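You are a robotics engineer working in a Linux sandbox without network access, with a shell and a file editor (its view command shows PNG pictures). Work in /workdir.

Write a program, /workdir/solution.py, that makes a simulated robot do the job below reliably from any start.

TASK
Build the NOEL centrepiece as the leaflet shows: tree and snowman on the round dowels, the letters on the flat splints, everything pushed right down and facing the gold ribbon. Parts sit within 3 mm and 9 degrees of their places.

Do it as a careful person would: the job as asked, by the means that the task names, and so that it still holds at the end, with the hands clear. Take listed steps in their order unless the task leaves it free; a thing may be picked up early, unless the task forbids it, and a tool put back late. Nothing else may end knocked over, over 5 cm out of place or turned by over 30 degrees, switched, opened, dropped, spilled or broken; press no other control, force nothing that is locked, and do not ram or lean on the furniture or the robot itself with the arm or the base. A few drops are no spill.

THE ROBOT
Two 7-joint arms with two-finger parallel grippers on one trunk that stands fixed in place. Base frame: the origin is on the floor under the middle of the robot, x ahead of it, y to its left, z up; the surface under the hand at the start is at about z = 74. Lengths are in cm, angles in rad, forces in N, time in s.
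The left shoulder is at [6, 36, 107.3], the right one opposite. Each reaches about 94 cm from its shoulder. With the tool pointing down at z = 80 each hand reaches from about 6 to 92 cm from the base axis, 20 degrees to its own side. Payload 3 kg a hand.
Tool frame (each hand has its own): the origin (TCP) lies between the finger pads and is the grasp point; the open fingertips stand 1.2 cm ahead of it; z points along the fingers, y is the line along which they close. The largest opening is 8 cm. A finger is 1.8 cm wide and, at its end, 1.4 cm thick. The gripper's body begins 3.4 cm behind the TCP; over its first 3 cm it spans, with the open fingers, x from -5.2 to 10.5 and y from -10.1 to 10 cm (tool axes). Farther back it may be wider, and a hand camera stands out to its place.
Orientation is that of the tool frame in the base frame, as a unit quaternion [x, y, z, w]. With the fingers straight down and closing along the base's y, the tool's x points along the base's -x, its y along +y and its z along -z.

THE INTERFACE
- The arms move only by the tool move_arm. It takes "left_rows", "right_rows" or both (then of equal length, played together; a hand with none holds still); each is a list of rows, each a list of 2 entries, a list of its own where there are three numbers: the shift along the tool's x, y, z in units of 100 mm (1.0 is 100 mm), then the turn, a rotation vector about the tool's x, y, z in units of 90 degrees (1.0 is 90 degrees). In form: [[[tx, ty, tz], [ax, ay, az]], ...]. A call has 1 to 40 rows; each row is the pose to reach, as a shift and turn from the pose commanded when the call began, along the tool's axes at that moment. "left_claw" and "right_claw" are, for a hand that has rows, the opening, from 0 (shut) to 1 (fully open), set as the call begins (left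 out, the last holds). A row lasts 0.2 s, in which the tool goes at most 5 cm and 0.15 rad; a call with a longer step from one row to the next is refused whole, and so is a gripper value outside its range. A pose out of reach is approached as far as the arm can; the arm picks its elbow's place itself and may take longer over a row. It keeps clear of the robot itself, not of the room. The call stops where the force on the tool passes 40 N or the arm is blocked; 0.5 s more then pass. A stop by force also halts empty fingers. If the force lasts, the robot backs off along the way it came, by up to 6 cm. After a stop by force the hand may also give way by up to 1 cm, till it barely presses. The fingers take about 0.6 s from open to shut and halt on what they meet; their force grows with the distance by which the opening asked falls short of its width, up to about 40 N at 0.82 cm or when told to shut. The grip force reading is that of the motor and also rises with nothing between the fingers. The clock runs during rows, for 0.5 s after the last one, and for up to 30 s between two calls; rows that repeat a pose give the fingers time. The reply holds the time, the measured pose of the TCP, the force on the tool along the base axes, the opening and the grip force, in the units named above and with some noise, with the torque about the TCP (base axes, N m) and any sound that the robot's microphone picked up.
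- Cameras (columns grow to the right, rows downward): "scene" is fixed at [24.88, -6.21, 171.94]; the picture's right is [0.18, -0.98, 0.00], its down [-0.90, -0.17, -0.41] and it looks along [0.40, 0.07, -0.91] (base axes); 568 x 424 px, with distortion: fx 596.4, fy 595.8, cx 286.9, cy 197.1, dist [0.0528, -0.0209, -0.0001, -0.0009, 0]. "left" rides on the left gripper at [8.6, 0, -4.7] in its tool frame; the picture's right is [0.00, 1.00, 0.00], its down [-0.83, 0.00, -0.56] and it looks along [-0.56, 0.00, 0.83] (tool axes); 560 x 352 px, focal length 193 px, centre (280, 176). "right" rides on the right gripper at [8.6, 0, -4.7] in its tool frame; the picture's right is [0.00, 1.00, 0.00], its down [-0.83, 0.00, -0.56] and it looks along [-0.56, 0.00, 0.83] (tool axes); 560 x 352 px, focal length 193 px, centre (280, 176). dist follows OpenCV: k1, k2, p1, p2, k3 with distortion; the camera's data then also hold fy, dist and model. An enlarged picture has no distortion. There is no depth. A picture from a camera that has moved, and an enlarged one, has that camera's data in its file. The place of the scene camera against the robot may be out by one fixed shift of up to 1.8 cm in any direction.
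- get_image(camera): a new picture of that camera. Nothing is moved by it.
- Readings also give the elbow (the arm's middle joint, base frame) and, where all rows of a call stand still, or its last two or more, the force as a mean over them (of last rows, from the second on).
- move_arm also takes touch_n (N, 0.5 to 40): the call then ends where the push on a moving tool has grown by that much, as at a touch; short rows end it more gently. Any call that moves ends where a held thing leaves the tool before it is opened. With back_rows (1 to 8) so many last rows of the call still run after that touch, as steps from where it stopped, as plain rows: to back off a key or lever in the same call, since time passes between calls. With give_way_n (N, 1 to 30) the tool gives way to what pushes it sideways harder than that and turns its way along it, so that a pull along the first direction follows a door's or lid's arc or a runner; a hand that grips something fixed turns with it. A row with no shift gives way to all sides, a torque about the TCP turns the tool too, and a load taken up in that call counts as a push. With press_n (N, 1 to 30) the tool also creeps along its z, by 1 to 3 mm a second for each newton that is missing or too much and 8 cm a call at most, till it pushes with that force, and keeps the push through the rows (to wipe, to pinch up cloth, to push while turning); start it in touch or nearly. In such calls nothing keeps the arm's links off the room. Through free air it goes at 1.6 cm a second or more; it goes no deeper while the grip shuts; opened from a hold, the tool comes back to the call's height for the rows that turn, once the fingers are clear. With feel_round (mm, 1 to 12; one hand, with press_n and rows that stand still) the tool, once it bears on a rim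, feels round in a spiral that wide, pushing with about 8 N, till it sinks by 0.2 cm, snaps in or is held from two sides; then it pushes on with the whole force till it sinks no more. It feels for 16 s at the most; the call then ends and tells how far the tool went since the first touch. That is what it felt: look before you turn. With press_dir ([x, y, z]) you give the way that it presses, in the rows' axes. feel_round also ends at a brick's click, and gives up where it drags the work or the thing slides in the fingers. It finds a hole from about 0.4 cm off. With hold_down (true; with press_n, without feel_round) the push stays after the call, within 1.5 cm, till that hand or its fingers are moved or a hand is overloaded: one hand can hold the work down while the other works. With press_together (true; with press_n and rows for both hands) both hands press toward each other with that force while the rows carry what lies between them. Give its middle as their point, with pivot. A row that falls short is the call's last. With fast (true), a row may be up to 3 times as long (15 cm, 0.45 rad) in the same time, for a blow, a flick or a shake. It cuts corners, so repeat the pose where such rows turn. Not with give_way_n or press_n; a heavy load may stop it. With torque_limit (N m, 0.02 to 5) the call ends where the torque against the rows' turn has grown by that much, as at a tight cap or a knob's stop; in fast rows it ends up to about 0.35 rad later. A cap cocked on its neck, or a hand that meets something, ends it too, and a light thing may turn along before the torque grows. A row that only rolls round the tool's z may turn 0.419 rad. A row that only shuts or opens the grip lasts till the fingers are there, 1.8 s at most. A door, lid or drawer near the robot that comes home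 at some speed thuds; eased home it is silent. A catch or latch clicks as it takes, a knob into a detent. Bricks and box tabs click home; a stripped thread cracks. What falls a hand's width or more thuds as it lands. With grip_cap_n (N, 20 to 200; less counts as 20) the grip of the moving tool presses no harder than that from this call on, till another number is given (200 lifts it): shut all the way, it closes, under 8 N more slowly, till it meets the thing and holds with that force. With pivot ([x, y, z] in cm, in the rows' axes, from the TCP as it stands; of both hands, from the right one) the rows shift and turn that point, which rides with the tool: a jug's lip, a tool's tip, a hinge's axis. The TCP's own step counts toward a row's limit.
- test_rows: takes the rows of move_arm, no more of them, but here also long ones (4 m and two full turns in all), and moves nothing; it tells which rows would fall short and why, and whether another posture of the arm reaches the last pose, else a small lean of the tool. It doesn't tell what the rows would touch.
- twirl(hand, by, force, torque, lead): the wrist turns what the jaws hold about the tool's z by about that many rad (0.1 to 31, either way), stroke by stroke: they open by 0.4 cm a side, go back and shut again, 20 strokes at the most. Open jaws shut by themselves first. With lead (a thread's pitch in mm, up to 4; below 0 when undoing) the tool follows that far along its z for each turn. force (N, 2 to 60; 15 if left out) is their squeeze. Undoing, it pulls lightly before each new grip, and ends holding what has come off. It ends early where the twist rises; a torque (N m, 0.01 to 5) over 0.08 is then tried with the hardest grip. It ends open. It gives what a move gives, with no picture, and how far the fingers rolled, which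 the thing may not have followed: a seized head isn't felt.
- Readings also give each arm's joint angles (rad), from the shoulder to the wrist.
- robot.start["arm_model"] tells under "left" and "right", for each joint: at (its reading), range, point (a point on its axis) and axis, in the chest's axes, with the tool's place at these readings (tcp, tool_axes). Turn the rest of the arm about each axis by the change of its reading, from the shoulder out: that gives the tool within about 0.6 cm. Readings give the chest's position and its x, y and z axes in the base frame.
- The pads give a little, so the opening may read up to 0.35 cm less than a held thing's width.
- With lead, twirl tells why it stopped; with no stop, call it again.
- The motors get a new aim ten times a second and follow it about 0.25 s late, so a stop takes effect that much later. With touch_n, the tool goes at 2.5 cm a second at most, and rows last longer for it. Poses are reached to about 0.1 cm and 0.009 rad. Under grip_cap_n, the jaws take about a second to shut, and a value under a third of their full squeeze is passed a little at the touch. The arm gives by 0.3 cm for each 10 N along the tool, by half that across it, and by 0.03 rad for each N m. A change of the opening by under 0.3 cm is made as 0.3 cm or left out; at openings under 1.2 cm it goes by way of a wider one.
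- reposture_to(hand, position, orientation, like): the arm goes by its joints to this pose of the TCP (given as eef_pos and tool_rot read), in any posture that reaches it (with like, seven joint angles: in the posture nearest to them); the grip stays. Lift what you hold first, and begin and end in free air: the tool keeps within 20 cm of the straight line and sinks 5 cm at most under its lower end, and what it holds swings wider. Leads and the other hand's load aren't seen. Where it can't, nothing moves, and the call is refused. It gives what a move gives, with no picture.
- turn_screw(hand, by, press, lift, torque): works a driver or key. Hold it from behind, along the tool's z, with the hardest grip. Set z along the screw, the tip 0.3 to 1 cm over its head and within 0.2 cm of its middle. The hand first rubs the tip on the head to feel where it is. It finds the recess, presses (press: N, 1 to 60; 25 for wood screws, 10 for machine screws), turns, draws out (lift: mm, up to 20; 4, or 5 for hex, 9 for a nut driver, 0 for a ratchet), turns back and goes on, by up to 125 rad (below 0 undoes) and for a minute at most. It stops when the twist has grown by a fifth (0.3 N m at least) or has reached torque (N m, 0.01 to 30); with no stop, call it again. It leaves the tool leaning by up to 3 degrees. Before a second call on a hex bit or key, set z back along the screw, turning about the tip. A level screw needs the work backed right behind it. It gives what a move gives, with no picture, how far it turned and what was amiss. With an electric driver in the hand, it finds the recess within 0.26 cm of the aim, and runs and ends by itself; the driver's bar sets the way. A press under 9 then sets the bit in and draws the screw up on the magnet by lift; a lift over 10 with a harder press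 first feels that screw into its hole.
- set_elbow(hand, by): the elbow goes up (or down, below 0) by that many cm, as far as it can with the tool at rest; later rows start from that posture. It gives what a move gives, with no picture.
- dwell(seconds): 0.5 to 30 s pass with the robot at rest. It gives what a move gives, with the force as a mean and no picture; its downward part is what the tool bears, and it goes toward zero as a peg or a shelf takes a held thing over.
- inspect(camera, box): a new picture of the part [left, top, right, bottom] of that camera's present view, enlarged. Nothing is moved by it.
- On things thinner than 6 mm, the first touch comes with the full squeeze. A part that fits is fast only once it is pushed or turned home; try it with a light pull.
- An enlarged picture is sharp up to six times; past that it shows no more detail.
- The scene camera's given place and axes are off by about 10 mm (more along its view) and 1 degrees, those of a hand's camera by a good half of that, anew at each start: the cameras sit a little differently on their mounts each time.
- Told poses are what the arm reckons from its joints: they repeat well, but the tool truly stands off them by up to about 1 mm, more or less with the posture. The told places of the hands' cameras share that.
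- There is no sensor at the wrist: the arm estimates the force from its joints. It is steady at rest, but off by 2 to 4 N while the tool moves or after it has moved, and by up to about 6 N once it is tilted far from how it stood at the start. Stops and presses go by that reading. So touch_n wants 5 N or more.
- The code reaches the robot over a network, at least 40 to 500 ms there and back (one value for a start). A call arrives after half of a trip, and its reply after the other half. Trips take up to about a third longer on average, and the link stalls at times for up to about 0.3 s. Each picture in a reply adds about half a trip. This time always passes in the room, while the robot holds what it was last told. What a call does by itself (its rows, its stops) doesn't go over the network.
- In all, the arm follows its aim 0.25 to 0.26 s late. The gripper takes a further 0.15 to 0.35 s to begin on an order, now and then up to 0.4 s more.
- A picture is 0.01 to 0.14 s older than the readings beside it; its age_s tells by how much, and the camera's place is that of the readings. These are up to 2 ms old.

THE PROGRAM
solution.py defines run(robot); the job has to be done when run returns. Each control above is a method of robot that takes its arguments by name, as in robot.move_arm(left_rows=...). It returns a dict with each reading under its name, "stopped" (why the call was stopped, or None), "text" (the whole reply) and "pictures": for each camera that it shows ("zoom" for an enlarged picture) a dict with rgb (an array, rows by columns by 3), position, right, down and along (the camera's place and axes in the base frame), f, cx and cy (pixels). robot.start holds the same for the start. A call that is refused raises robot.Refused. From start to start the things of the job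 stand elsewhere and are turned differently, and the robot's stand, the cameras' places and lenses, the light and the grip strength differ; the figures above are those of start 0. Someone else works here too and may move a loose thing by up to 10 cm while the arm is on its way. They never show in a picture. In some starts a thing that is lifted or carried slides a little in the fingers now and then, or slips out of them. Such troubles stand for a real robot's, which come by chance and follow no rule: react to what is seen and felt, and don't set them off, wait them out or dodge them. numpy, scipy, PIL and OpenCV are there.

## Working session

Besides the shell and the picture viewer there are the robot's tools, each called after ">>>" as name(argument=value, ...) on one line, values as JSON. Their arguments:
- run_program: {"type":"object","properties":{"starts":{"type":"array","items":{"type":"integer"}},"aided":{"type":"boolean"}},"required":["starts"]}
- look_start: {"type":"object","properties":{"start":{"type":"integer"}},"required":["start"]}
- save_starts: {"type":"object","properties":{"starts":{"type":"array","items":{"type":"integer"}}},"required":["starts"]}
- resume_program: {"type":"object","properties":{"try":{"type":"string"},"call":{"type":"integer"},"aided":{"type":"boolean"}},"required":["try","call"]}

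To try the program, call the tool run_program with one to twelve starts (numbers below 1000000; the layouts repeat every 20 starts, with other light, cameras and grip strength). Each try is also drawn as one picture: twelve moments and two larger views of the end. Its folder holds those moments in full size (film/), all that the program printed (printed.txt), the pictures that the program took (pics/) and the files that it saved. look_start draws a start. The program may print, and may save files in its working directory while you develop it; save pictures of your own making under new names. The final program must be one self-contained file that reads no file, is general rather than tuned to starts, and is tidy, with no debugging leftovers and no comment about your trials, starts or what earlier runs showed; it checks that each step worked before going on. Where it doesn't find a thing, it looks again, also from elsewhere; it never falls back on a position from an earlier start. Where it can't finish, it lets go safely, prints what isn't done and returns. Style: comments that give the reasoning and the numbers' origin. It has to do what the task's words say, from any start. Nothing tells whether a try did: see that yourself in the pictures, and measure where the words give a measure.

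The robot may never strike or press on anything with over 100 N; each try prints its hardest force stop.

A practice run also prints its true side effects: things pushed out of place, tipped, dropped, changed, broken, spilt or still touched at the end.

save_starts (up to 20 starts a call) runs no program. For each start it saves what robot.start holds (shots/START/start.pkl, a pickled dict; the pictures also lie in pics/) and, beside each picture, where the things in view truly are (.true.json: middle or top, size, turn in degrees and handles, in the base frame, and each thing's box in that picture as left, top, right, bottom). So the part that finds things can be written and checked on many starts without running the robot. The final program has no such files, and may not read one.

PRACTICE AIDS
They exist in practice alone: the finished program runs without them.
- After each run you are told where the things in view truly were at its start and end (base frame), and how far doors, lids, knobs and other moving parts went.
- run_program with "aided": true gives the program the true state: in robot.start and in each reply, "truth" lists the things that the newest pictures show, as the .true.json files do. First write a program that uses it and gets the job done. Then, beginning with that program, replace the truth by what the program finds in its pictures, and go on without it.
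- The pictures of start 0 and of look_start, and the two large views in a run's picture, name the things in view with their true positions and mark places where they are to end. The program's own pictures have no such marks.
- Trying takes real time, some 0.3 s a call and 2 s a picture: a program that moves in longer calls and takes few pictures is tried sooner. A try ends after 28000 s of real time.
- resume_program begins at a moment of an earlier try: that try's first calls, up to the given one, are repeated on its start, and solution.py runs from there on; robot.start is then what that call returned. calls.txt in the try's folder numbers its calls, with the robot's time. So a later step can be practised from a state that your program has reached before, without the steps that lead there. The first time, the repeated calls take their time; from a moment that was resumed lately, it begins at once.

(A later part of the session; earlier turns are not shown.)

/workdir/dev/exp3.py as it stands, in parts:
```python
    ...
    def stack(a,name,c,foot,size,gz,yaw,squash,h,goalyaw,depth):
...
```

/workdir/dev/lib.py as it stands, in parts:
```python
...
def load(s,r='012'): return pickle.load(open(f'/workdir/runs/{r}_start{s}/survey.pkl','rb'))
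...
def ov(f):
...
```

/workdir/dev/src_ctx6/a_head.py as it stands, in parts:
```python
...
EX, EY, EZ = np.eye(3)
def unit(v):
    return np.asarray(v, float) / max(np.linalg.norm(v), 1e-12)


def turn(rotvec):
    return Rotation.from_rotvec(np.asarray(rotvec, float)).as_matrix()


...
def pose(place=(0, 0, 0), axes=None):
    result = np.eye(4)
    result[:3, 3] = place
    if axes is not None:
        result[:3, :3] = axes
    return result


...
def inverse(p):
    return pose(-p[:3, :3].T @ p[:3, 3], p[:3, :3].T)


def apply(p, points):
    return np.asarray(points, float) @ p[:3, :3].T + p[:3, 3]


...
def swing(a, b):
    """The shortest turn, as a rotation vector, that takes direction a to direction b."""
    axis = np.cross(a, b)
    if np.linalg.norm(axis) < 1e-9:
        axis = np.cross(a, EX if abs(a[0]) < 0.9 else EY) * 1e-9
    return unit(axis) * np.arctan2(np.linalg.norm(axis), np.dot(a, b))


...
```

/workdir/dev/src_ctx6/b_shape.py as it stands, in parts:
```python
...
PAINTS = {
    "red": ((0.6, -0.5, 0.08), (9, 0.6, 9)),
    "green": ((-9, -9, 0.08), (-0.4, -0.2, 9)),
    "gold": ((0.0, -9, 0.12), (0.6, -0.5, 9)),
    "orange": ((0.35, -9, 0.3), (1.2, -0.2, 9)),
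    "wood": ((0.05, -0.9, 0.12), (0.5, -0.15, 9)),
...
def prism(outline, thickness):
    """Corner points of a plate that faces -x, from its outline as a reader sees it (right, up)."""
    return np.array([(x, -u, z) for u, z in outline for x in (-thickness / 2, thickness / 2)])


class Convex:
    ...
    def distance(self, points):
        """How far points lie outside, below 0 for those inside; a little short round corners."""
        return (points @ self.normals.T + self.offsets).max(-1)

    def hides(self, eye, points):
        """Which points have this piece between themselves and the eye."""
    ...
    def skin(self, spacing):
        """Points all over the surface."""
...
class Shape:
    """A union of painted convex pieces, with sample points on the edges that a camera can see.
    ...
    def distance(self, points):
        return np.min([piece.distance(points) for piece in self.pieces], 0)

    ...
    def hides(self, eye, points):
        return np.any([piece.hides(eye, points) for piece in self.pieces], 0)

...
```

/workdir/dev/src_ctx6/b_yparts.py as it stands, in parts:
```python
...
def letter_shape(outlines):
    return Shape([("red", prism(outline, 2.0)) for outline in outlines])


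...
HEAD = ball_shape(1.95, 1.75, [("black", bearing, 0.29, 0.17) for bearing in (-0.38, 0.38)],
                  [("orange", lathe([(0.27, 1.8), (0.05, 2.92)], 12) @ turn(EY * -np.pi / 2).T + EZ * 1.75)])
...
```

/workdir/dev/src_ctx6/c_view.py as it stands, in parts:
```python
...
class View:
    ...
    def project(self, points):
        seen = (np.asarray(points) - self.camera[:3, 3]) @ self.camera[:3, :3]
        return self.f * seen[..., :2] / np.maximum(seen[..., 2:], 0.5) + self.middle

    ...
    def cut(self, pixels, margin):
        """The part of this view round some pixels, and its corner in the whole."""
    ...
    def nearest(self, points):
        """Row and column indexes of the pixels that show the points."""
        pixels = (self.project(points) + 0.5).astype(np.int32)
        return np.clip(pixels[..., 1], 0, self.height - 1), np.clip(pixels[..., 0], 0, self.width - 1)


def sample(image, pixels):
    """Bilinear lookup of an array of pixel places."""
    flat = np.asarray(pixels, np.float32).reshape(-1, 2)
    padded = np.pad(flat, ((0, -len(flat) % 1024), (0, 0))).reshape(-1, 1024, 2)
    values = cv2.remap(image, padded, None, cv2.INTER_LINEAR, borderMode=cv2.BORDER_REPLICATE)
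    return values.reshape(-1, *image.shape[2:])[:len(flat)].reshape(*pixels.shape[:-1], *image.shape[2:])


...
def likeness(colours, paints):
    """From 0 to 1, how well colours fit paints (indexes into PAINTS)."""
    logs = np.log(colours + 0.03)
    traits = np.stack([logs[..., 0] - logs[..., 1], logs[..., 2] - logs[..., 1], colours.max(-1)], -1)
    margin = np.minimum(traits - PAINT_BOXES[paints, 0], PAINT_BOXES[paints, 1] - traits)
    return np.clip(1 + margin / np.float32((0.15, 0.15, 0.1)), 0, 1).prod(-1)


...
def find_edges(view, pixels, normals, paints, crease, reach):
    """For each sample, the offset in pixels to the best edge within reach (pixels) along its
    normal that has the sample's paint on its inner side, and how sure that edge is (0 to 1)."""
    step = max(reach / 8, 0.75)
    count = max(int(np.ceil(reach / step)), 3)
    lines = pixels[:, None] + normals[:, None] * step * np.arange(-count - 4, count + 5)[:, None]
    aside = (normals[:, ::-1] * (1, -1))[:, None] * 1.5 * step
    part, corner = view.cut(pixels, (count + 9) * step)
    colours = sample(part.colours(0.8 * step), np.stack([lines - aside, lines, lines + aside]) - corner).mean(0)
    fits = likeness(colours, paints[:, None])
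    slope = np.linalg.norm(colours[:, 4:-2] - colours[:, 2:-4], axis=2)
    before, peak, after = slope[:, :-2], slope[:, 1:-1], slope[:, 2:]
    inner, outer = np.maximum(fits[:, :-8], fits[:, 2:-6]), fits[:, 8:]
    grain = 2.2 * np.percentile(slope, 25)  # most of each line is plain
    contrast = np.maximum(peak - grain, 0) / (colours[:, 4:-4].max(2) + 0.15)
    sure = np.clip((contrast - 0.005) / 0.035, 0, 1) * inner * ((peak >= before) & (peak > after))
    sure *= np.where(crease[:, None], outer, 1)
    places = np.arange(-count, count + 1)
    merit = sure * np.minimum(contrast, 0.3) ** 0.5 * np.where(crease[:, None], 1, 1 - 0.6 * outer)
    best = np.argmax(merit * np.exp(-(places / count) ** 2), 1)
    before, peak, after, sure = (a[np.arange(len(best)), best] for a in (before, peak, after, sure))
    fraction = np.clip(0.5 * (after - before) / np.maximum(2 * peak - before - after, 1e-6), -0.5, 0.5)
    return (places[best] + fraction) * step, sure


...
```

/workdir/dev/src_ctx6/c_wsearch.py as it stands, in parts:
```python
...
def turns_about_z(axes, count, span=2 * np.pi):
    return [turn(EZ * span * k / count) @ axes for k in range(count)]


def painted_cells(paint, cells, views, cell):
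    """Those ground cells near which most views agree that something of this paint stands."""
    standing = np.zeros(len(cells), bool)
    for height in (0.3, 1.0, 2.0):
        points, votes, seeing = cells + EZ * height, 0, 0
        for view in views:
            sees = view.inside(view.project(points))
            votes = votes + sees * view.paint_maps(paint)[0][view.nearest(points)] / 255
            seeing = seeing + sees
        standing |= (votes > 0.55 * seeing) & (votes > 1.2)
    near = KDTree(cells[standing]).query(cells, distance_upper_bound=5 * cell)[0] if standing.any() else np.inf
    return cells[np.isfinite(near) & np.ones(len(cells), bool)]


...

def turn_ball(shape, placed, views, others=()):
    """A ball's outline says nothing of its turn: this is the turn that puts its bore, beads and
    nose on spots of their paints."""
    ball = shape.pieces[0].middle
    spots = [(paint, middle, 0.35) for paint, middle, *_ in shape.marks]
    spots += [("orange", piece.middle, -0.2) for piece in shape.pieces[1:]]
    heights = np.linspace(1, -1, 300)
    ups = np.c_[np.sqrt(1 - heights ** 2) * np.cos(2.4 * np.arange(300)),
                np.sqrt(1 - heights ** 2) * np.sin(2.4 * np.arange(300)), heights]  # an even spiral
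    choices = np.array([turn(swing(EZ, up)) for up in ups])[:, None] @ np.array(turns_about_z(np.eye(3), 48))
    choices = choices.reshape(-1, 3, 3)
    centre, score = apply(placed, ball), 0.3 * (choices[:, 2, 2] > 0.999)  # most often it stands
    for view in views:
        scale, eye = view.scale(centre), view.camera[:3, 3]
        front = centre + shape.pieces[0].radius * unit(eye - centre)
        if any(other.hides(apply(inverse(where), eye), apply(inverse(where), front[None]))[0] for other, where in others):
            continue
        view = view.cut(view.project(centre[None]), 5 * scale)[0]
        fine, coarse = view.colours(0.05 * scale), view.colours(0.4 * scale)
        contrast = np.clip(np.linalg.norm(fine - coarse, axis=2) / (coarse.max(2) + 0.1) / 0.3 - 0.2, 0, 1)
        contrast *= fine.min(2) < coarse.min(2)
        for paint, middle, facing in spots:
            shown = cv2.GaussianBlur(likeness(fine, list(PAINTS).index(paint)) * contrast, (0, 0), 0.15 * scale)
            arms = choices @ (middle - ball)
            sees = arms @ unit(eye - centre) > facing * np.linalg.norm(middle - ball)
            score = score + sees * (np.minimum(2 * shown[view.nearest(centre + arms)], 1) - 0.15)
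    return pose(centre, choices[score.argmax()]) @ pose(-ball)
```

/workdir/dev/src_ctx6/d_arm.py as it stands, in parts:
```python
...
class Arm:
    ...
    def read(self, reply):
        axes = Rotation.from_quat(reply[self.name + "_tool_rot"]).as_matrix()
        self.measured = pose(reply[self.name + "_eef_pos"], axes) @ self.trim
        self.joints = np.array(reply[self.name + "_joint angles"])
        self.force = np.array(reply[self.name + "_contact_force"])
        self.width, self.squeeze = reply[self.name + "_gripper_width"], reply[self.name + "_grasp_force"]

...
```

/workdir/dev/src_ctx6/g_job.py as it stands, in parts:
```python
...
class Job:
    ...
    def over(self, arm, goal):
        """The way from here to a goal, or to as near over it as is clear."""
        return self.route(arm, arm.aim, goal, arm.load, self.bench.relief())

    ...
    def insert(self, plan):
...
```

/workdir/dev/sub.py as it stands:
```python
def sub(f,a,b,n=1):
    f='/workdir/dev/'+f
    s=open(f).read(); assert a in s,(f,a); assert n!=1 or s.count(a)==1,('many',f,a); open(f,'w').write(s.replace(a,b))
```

View /tmp/m.png

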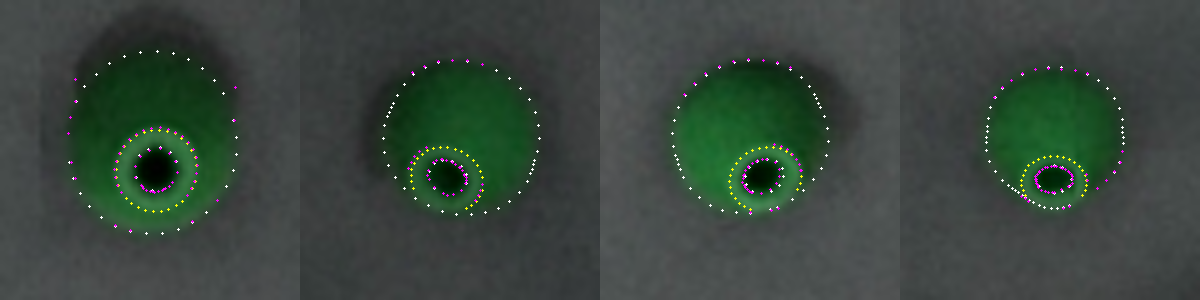

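```bash
cd /workdir/dev; cat evalfit.py evalmem.py evalsearch.py; ls ../runs/03[5-7]*/ov/*find.pkl | wc -l
```

```text
# scores of saved fits (true) and of displaced guesses (false), by part kind
from lib import *
import random,collections
random.seed(0); np.random.seed(0)
F=[f for r in ('025','026','035') for f in sorted(glob.glob(f'/workdir/runs/{r}_start*/ov/*.pkl')) if 'find' not in f]
by=collections.defaultdict(list)
for f in F:
    n=f.split('/')[-1][4:-4]; tag,name=n.split('_',1)
    name='tier' if 'tier' in name else 'dowel' if 'dowel' in name else 'splint' if 'splint' in name else 'letter' if len(name)==1 else name
    by[name,tag].append(f)
for k in sorted(by):
    if sys.argv[1:] and k[0] not in sys.argv[1:]: continue
    T,Fa=[],[]
    for f in random.sample(by[k],min(len(by[k]),8)):
        d=ov(f)
        if not d['views']: continue
        T.append(d['bench'].fit(d['part'],d['X'],d['views'],**d['o'])[1])
        for _ in range(3):
            X,sc,seen=d['bench'].fit(d['part'],shifted(d['X'],unit(np.random.randn(3))*2.0),d['views'],**d['o'])
            if gap(X,d['X'])[0]>0.8 and seen>3: Fa.append(sc)
    print('%-7s %-6s true'%k,' '.join('%.2f'%x for x in sorted(T)),'| false',' '.join('%.2f'%x for x in sorted(Fa)[::-1][:4]))
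from lib import *
import resource,time
def survey_views(s):
    D=load(s,'018'); views=[]
    for h in ('left','right'):
        c=D['cal'][h]; g=white_gains([mkview(v,c['mount']) for v in c['views']],c['plinth'])
        for v in D['survey'][h]:
            r=v['rgb']; v=dict(v,rgb=stitch([r[:352,:560],r[:352,560:],r[352:,:560],r[352:,560:]])); views.append(mkview(v,c['mount'],g))
    return D,views
if __name__=='__main__':
  for s in map(int,sys.argv[1:]):
    D,views=survey_views(s); b=Bench(D['cal']['left']['plinth']); print('before',resource.getrusage(0).ru_maxrss//1024)
    t=time.process_time(); b.find(views); print('cpu %.0f'%(time.process_time()-t),'MB',resource.getrusage(0).ru_maxrss//1024,'missing',[t.name for t in b.things if t.pose is None])
    T=np.array([t['centre'] for t in D['truth'] if 'centre' in t])
    print([round(float(np.linalg.norm(T-p.place(),axis=1).min()),2) for p in b.parts if p.pose is not None])
import sys,time; sys.path.insert(0,'/workdir/dev')
from shapefit import *
def survey_views(s):
    D=load(s,'018'); views=[]
    for h in ('left','right'):
        c=D['cal'][h]; g=white_gains([mkview(v,c['mount']) for v in c['views']],c['plinth'])
        for v in D['survey'][h]:
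            r=v['rgb']; v=dict(v,rgb=stitch([r[:352,:560],r[:352,560:],r[352:,:560],r[352:,560:]])); views.append(mkview(v,c['mount'],g))
    return D,views
if __name__=='__main__':
  for s in map(int,sys.argv[1:]):
    D,views=survey_views(s); P=D['cal']['left']['plinth']; T={t['name']:t for t in D['truth']}
    cell=0.3
    g=np.stack(np.meshgrid(np.arange(-18,32,cell),np.arange(-46,46,cell),indexing='ij'),-1).reshape(-1,2)
    out=np.max(np.abs(g-(3,0))-(15,38),1); pl=np.max(np.abs(g)-(6.2,12.8),1)
    cells=apply(P,np.vstack([np.c_[g,0*out-2.8][(out<1)&(pl>0)],np.c_[g,0*out-3.7][out>-1]]))
    I=np.eye(3); tilted=[I]+turns_about_z(turn(EX*0.42),8)
    for n,sh,st in [('largest green tree tier',TIERS[0],tilted),('large green tree tier',TIERS[1],tilted),('small green tree tier',TIERS[2],tilted),('smallest green tree tier',TIERS[3],tilted),('gold tree star',STAR,turns_about_z(I,12,np.pi)),('snowman body',BODY,[I]),('snowman head',HEAD,[I]),('black snowman hat',HAT,tilted),
        ('red letter n',LETTER_N,turns_about_z(I,30)),('red letter o',LETTER_O,turns_about_z(I,15,np.pi)),('red letter e',LETTER_E,turns_about_z(I,30)),('red letter l',LETTER_L,turns_about_z(I,30))]:
        t0=time.time(); c=painted_cells(sh.paint,cells,views,cell); cand=search(sh,st,c,views); t1=time.time()
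        R=[]
        for X in cand:
            vs=best_views(views,apply(X,sh.middle)); X,sc,seen=fit(sh,X,vs,spread=(.5,.5,.5,.2,.2,.2))
            R.append((sc,X,vs))
        order=np.argsort([-r[0] for r in R]); t=T.get(n)
        sc,X,vs=R[order[0]]
        if sh.paint=='white': X=turn_ball(sh,X,vs); X,sc,_=fit(sh,X,vs,reaches=(.25,.15,.1),spread=(.2,.2,.2,.1,.1,.1))
        m=apply(X,sh.middle)
        rivals=[r[0] for r in R if np.linalg.norm(apply(r[1],sh.middle)-m)>1 or (sh.paint=='red' and sh is not LETTER_O and gap(r[1],X)[1]>1)]
        print(s,n[-16:].ljust(16),'rank',order[0],'%.2f'%sc,'rival %.2f'%max(rivals,default=0),'err',(m-t['centre']).round(1) if t else m.round(1),'dyaw %4.0f tilt %2.0f/%s'%(np.degrees(wrap(yaw_of(X)-np.radians(t['yaw']+90))) if t else 0,np.degrees(tilt_of(X)),t and t['tilt']),'t %.1f %.1f'%(t1-t0,time.time()-t1))
95
```

```bash
cd /workdir/dev; cat > /tmp/t2.py <<'EOF'
import sys; sys.path.insert(0,'/workdir/dev')
from lib import *
d=ov(sorted(glob.glob('/workdir/runs/037_start23/ov/*find*'))[0]); v=d['views'][0]
c=v.project(np.array([63.7,25.2,74.9]))
for off in ((60,0),(-70,10),(0,-70)):
  pixels=c+off+np.random.rand(200,2)*20; normals=np.tile([[0.6,0.8]],(200,1))
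  for step,count in ((0.75,3),(1.5,8)):
    lines = pixels[:, None] + normals[:, None] * step * np.arange(-count - 4, count + 5)[:, None]
    aside = (normals[:, ::-1] * (1, -1))[:, None] * 1.5 * step
    S=sample(v.colours(0.8*step),np.stack([lines - aside, lines, lines + aside])); col=S.mean(0)
    slope = np.linalg.norm(col[:, 4:-2] - col[:, 2:-4], axis=2)
    print(step, 2.2*np.percentile(slope,25)/np.percentile(np.linalg.norm(S[0]-S[2],axis=2),25))
EOF
python3 /tmp/t2.py; sed -i "s/('025','026','035')/('025','026','035','037')/" evalfit.py; python3 evalfit.py > /tmp/f0.txt; python3 - <<'EOF'
import sys; sys.path.insert(0,'/workdir/dev')
from sub import sub
sub('src/c_view.py','''    colours = sample(part.colours(0.8 * step), np.stack([lines - aside, lines, lines + aside]) - corner).mean(0)
''','''    strips = sample(part.colours(0.8 * step), np.stack([lines - aside, lines, lines + aside]) - corner)
    colours = strips.mean(0)
''')
sub('src/c_view.py','''    grain = 2.2 * np.percentile(slope, 25)  # most of each line is plain
''','''    grain = 1.3 * np.percentile(np.linalg.norm(strips[0] - strips[2], axis=2), 25)  # along an edge, little else changes
''')
EOF
python3 evalfit.py > /tmp/f1.txt; paste -d'\n' /tmp/f0.txt /tmp/f1.txt; python3 /tmp/t1.py | head -1
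```

```text
0.75 1.2840813
1.5 1.1581722
0.75 1.6291509
1.5 1.4535633
0.75 1.0969856
1.5 1.127933
body    exam   true 0.68 0.75 0.76 0.76 0.77 0.77 0.78 0.79 | false 0.17 0.12 0.11 0.11
body    exam   true 0.69 0.79 0.80 0.81 0.81 0.81 0.81 0.83 | false 0.16 0.13 0.13 0.13
body    hand   true 0.37 0.39 0.69 0.75 0.79 0.80 0.84 0.86 | false 0.23 0.23 0.20 0.20
body    hand   true 0.38 0.40 0.72 0.75 0.80 0.81 0.86 0.87 | false 0.24 0.23 0.22 0.20
body    refit  true 0.40 0.59 0.82 0.82 0.84 0.84 0.85 0.89 | false 0.28 0.19 0.14 0.14
body    refit  true 0.42 0.72 0.84 0.84 0.84 0.84 0.86 0.89 | false 0.29 0.23 0.16 0.16
dowel   exam   true 0.06 0.92 0.92 0.93 0.95 0.95 0.95 0.96 | false 0.87 0.86 0.57 0.39
dowel   exam   true 0.05 0.92 0.93 0.94 0.95 0.95 0.95 0.96 | false 0.89 0.87 0.59 0.40
dowel   hand   true 0.79 0.90 0.91 0.93 0.97 0.97 0.97 0.97 | false 0.76 0.75 0.64 0.62
dowel   hand   true 0.91 0.93 0.97 0.97 0.97 0.97 0.97 0.98 | false 0.84 0.75 0.70 0.68
dowel   peg    true 0.91 0.93 0.94 0.95 0.96 0.96 0.97 0.98 | false 0.46 0.42 0.16 0.12
dowel   peg    true 0.92 0.93 0.95 0.95 0.96 0.96 0.98 0.98 | false 0.46 0.44 0.19 0.11
dowel   refit  true 0.78 0.81 0.81 0.83 0.84 0.84 0.88 0.92 | false 0.76 0.43 0.34 0.33
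dowel   refit  true 0.89 0.89 0.90 0.90 0.92 0.93 0.93 0.95 | false 0.83 0.43 0.37 0.36
hat     exam   true 0.05 0.88 0.90 0.91 0.91 0.91 0.92 | false 0.32 0.30 0.22 0.20
hat     exam   true 0.06 0.91 0.91 0.92 0.92 0.92 0.92 | false 0.33 0.32 0.24 0.24
hat     hand   true 0.78 0.89 0.91 0.91 0.91 0.92 0.92 0.92 | false 0.26 0.20 0.19 0.19
hat     hand   true 0.80 0.91 0.91 0.92 0.93 0.93 0.94 0.94 | false 0.29 0.26 0.22 0.22
hat     refit  true 0.00 0.87 0.88 0.90 0.91 0.93 0.94 0.95 | false 0.19 0.18 0.18 0.17
hat     refit  true 0.00 0.87 0.90 0.90 0.92 0.94 0.95 0.95 | false 0.22 0.21 0.19 0.19
head    exam   true 0.86 0.86 0.87 0.87 0.87 0.88 0.88 0.89 | false 0.18 0.16 0.14 0.14
head    exam   true 0.86 0.87 0.87 0.88 0.88 0.88 0.89 0.89 | false 0.21 0.18 0.16 0.16
head    hand   true 0.68 0.80 0.84 0.85 0.87 0.88 0.91 0.92 | false 0.50 0.33 0.32 0.30
head    hand   true 0.68 0.81 0.84 0.87 0.88 0.88 0.92 0.95 | false 0.50 0.33 0.32 0.31
head    refit  true 0.71 0.83 0.86 0.87 0.88 0.90 0.93 0.97 | false 0.32 0.29 0.27 0.22
head    refit  true 0.74 0.84 0.87 0.87 0.88 0.90 0.93 0.97 | false 0.47 0.31 0.28 0.28
letter  exam   true 0.91 0.94 0.95 0.96 0.96 0.96 0.97 0.97 | false 0.42 0.27 0.26 0.22
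letter  exam   true 0.94 0.95 0.96 0.97 0.97 0.97 0.97 0.98 | false 0.43 0.28 0.26 0.24
letter  hand   true 0.91 0.91 0.93 0.94 0.94 0.96 0.98 0.99 | false 0.62 0.52 0.29 0.29
letter  hand   true 0.91 0.91 0.94 0.95 0.96 0.97 0.98 0.99 | false 0.62 0.52 0.29 0.29
letter  refit  true 0.89 0.96 0.96 0.97 0.99 0.99 0.99 0.99 | false 0.57 0.47 0.34 0.23
letter  refit  true 0.93 0.98 0.98 0.98 0.99 0.99 0.99 0.99 | false 0.59 0.48 0.36 0.24
splint  exam   true 0.64 0.83 0.85 0.90 0.91 0.92 0.92 0.94 | false 0.31 0.22 0.14 0.12
splint  exam   true 0.65 0.89 0.91 0.92 0.93 0.93 0.93 0.95 | false 0.30 0.24 0.14 0.12
splint  hand   true 0.75 0.87 0.90 0.95 0.95 0.98 0.98 0.98 | false 0.55 0.44 0.44 0.42
splint  hand   true 0.78 0.90 0.90 0.95 0.95 0.98 0.98 0.98 | false 0.57 0.44 0.43 0.41
splint  peg    true 0.81 0.84 0.84 0.91 0.91 0.92 0.94 0.94 | false 0.22 0.11 0.07 0.05
splint  peg    true 0.82 0.85 0.87 0.91 0.93 0.95 0.95 0.95 | false 0.23 0.10 0.07 0.05
splint  refit  true 0.69 0.76 0.85 0.89 0.93 0.98 0.98 0.99 | false 0.82 0.52 0.28 0.26
splint  refit  true 0.70 0.80 0.87 0.89 0.94 0.98 0.99 0.99 | false 0.84 0.52 0.28 0.26
star    exam   true 0.70 0.78 0.88 0.89 0.89 0.89 0.89 0.90 | false 0.18 0.17 0.16 0.14
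star    exam   true 0.71 0.79 0.89 0.90 0.90 0.90 0.91 0.91 | false 0.17 0.17 0.15 0.14
star    hand   true 0.63 0.65 0.65 0.71 0.73 0.73 0.74 0.79 | false 0.47 0.31 0.25 0.24
star    hand   true 0.67 0.69 0.71 0.74 0.75 0.78 0.80 0.82 | false 0.48 0.28 0.26 0.25
star    refit  true 0.78 0.81 0.84 0.86 0.86 0.87 0.88 0.88 | false 0.63 0.30 0.23 0.22
star    refit  true 0.79 0.81 0.84 0.86 0.86 0.87 0.89 0.90 | false 0.65 0.31 0.24 0.23
tier    exam   true 0.69 0.79 0.80 0.81 0.81 0.83 0.86 0.89 | false 0.31 0.28 0.17 0.15
tier    exam   true 0.76 0.83 0.84 0.85 0.87 0.87 0.90 0.92 | false 0.34 0.27 0.18 0.18
tier    hand   true 0.85 0.86 0.88 0.90 0.90 0.90 0.92 0.93 | false 0.35 0.31 0.27 0.26
tier    hand   true 0.87 0.90 0.90 0.91 0.91 0.92 0.92 0.94 | false 0.36 0.34 0.26 0.23
tier    refit  true 0.88 0.89 0.91 0.91 0.91 0.96 0.96 0.97 | false 0.37 0.33 0.33 0.21
tier    refit  true 0.89 0.91 0.91 0.92 0.93 0.97 0.97 0.97 | false 0.46 0.34 0.33 0.22
[63.645 25.124 75.607] 0.0 0.84 52
```

```bash
cd /workdir/runs/037_start32/ov; python3 -c "
import cv2,numpy as np
ims=[cv2.imread(n) for n in ('077_refit_body.jpg','078_refit_body.jpg')]
e=cv2.imread('093_exam_body.jpg')
cv2.imwrite('/tmp/m.png',cv2.resize(np.vstack([np.hstack(ims),e]),None,fx=.8,fy=.8))"; grep -B1 -A1 "refit the body" ../log.txt | cut -c1-200 | head; python3 - <<'EOF'
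import json,glob
for s in (12,):
    t=json.load(open(glob.glob(f'/workdir/shots/{s}/pics/*scene.true.json')[0]))
    t=t if isinstance(t,list) else t.get('things',t)
    for x in t:
        if 'snowman' in str(x.get('name')): print(x)
EOF
```

```text
 461   690 PICK the body right cost 1.30 w 5.0 open 6.4 at [0.  0.  2.2] from [62.3 -8.5 77.1] yaw 1 to [53.4 -2.2 77.7] yaw -0 lean [ 0. -0.] rise 3.20 q [-0.33 -0.8   0.06  2.65  0.05  1.29 -0.31]
 464   695    refit the body True [77] sc 0.73 seen 26 d [0.09 0.02 0.04] r [0.1 0.2 0.6] n1
 467   701    refit the body True [78] sc 0.53 seen 27 d [ 0.04  0.03 -0.04] r [ 0.1  0.4 -0.8] n1
 469   705    STOP row 3 (right hand): the held thing left the tool [] [62.37, -8.47, 77.33] [-0.3, -0.8, -0.5]
{'name': 'snowman body', 'centre': [62.3, -8.5, 77.1], 'size': [4.7, 4.7, 4.5], 'yaw': 4.0, 'tilt': 0, 'foot_top_z': [74.9, 79.4], 'box': [265, 136, 291, 163]}
{'name': 'snowman head', 'centre': [51.0, -30.8, 76.6], 'size': [3.7, 4.8, 3.5], 'yaw': -79.0, 'tilt': 0, 'foot_top_z': [74.9, 78.4], 'box': [365, 100, 388, 119]}
{'name': 'black snowman hat', 'centre': [67.6, -27.3, 75.9], 'size': [3.3, 3.3, 2.1], 'yaw': -20.0, 'tilt': 0, 'foot_top_z': [74.9, 77.0], 'box': [291, 92, 307, 108]}
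```

View /tmp/m.png

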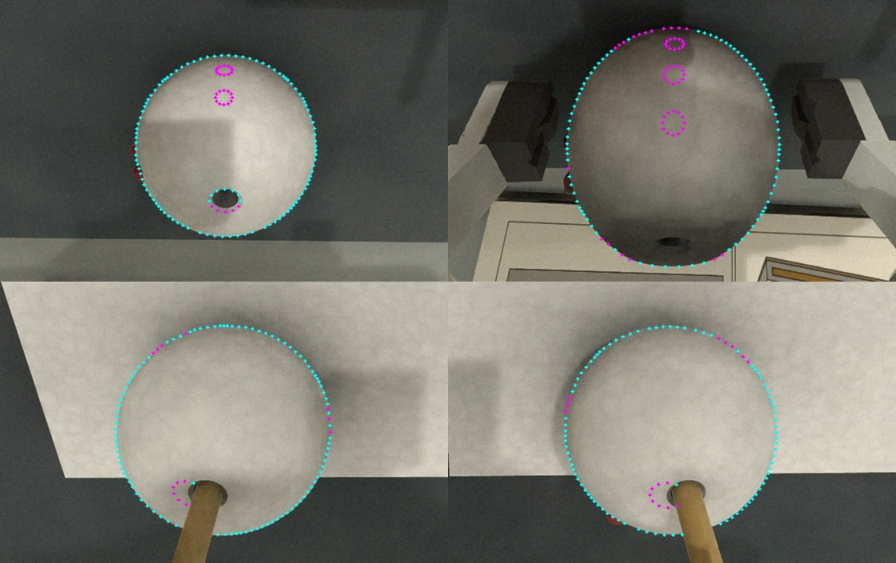

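```bash
cd /workdir/dev
python3 - <<'EOF'
import sys; sys.path.insert(0,'/workdir/dev')
from sub import sub
f='src/c_wsearch.py'
s=open(f).read()
s=s[:s.index('def turn_ball')]+'''def best_turn(shape, placed, views, others=()):
    """A ball's outline says nothing of its turn, and most letters look the same upside down. Of the turns
    that keep the outline, this is the one that puts bores, slots, beads and nose on spots of their paints."""
    if shape.paint == "white":
        pivot = shape.pieces[0].middle
        choices = np.array([axes for up in spiral(300) for axes in turns_about_z(np.eye(3), 48) for axes in [turn(swing(EZ, up)) @ axes]])
    else:
        pivot = shape.middle
        choices = np.array([placed[:3, :3] @ flip for flip in (np.eye(3), *map(turn, np.pi * np.eye(3)))
                            if shape.distance((shape.corners - pivot) @ flip + pivot).max() < 0.1])
    spots = [(paint, middle, normal, 0.35) for paint, middle, normal, _ in shape.marks]
    spots += [("orange", shape.pieces[1].middle, -EX, -0.2)] if shape is HEAD else []
    centre, score = apply(placed, pivot), 0.15 * len(views) * (choices[:, 2, 2] > 0.999)  # most often it stands
    for view in views:
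        scale, eye = view.scale(centre), view.camera[:3, 3]
        front = centre + 0.6 * shape.radius * unit(eye - centre)
        if any(other.hides(apply(inverse(where), eye), apply(inverse(where), front[None]))[0] for other, where in others):
            continue
        view = view.cut(view.project(centre[None]), 6 * scale)[0]
        fine, coarse = view.colours(0.05 * scale), view.colours(0.4 * scale)
        contrast = np.clip(np.linalg.norm(fine - coarse, axis=2) / (coarse.max(2) + 0.1) / 0.3 - 0.2, 0, 1)
        contrast *= fine.sum(2) < coarse.sum(2)
        for paint, middle, normal, facing in spots:
            shown = cv2.GaussianBlur(likeness(fine, list(PAINTS).index(paint)) * contrast, (0, 0), 0.15 * scale)
            sees = choices @ normal @ unit(eye - centre) > facing
            score = score + sees * (np.minimum(2 * shown[view.nearest(centre + choices @ (middle - pivot))], 1) - 0.15)
    return pose(centre, choices[score.argmax()]) @ pose(-pivot)
'''
s=s.replace('''        choices = np.array([axes for up in spiral(300) for axes in turns_about_z(np.eye(3), 48) for axes in [turn(swing(EZ, up)) @ axes]])
''','''        choices = np.vstack([turn(swing(EZ, up)) @ np.array(turns_about_z(np.eye(3), 48)) for up in spiral(300)])
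''')
s=s.replace('''def painted_cells(paint, cells, views, cell):
    """Those ground cells near which most views agree that something of this paint stands."""''','''def spiral(count):
    """Directions spread evenly from straight up to straight down, a golden angle apart."""
    heights, bearings = np.linspace(1, -1, count), 2.4 * np.arange(count)
    return np.c_[np.sqrt(1 - heights ** 2)[:, None] * np.c_[np.cos(bearings), np.sin(bearings)], heights]


def resting_sides(shape):
    """The normals of those sides of a shape's hull that have its weight over them."""
    hull, weight = Convex(shape.corners), shape.skin.mean(0)
    feet = weight - hull.normals * (hull.normals @ weight + hull.offsets)[:, None]
    return hull.normals[hull.distance(feet) < 1e-3]


def stances_on(downs, shape, symmetry):
    """The axes of a shape with any of these directions down, in turns that move its ends by 7 mm."""
    kept, stances = [], []
    for down in downs:
        if all(axes @ down @ other < 0.98 for other in kept for axes in turns_about_z(np.eye(3), symmetry)):
            kept.append(down)
            count = 1 if symmetry > 2 and abs(down[2]) > 0.99 else round(9 * shape.radius)
            stances += turns_about_z(turn(swing(down, -EZ)), count)
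    return stances


def painted_cells(paint, cells, views, cell, known):
    """Those ground cells near which most views agree that something of this paint stands, besides the known things."""''')
s=s.replace('''        standing |= (votes > 0.55 * seeing) & (votes > 1.2)
''','''        index = np.flatnonzero((votes > 0.55 * seeing) & (votes > 1.2))
        for shape, placed in known:
            if shape.paint == paint:
                index = index[shape.distance(apply(inverse(placed), points[index])) > 0.25]
        standing[index] = True
''')
open(f,'w').write(s)

sub('src/b_yparts.py','''    return Shape([("red", prism(outline, 2.0)) for outline in outlines])
''','''    return Shape([("red", prism(outline, 2.0)) for outline in outlines], [("dark", EZ * 0.05, -EZ, 0.18)])
''')
EOF
grep -n "turn_ball\|painted_cells" src/*.py hook_log.py
```

```text
src/c_wsearch.py:38:def painted_cells(paint, cells, views, cell, known):
src/e_bench.py:211:            cells = painted_cells(paint, ground, views, self.CELL)
src/e_bench.py:228:            guesses.append(turn_ball(thing.shape, placed, views, self.solids(thing)))
```

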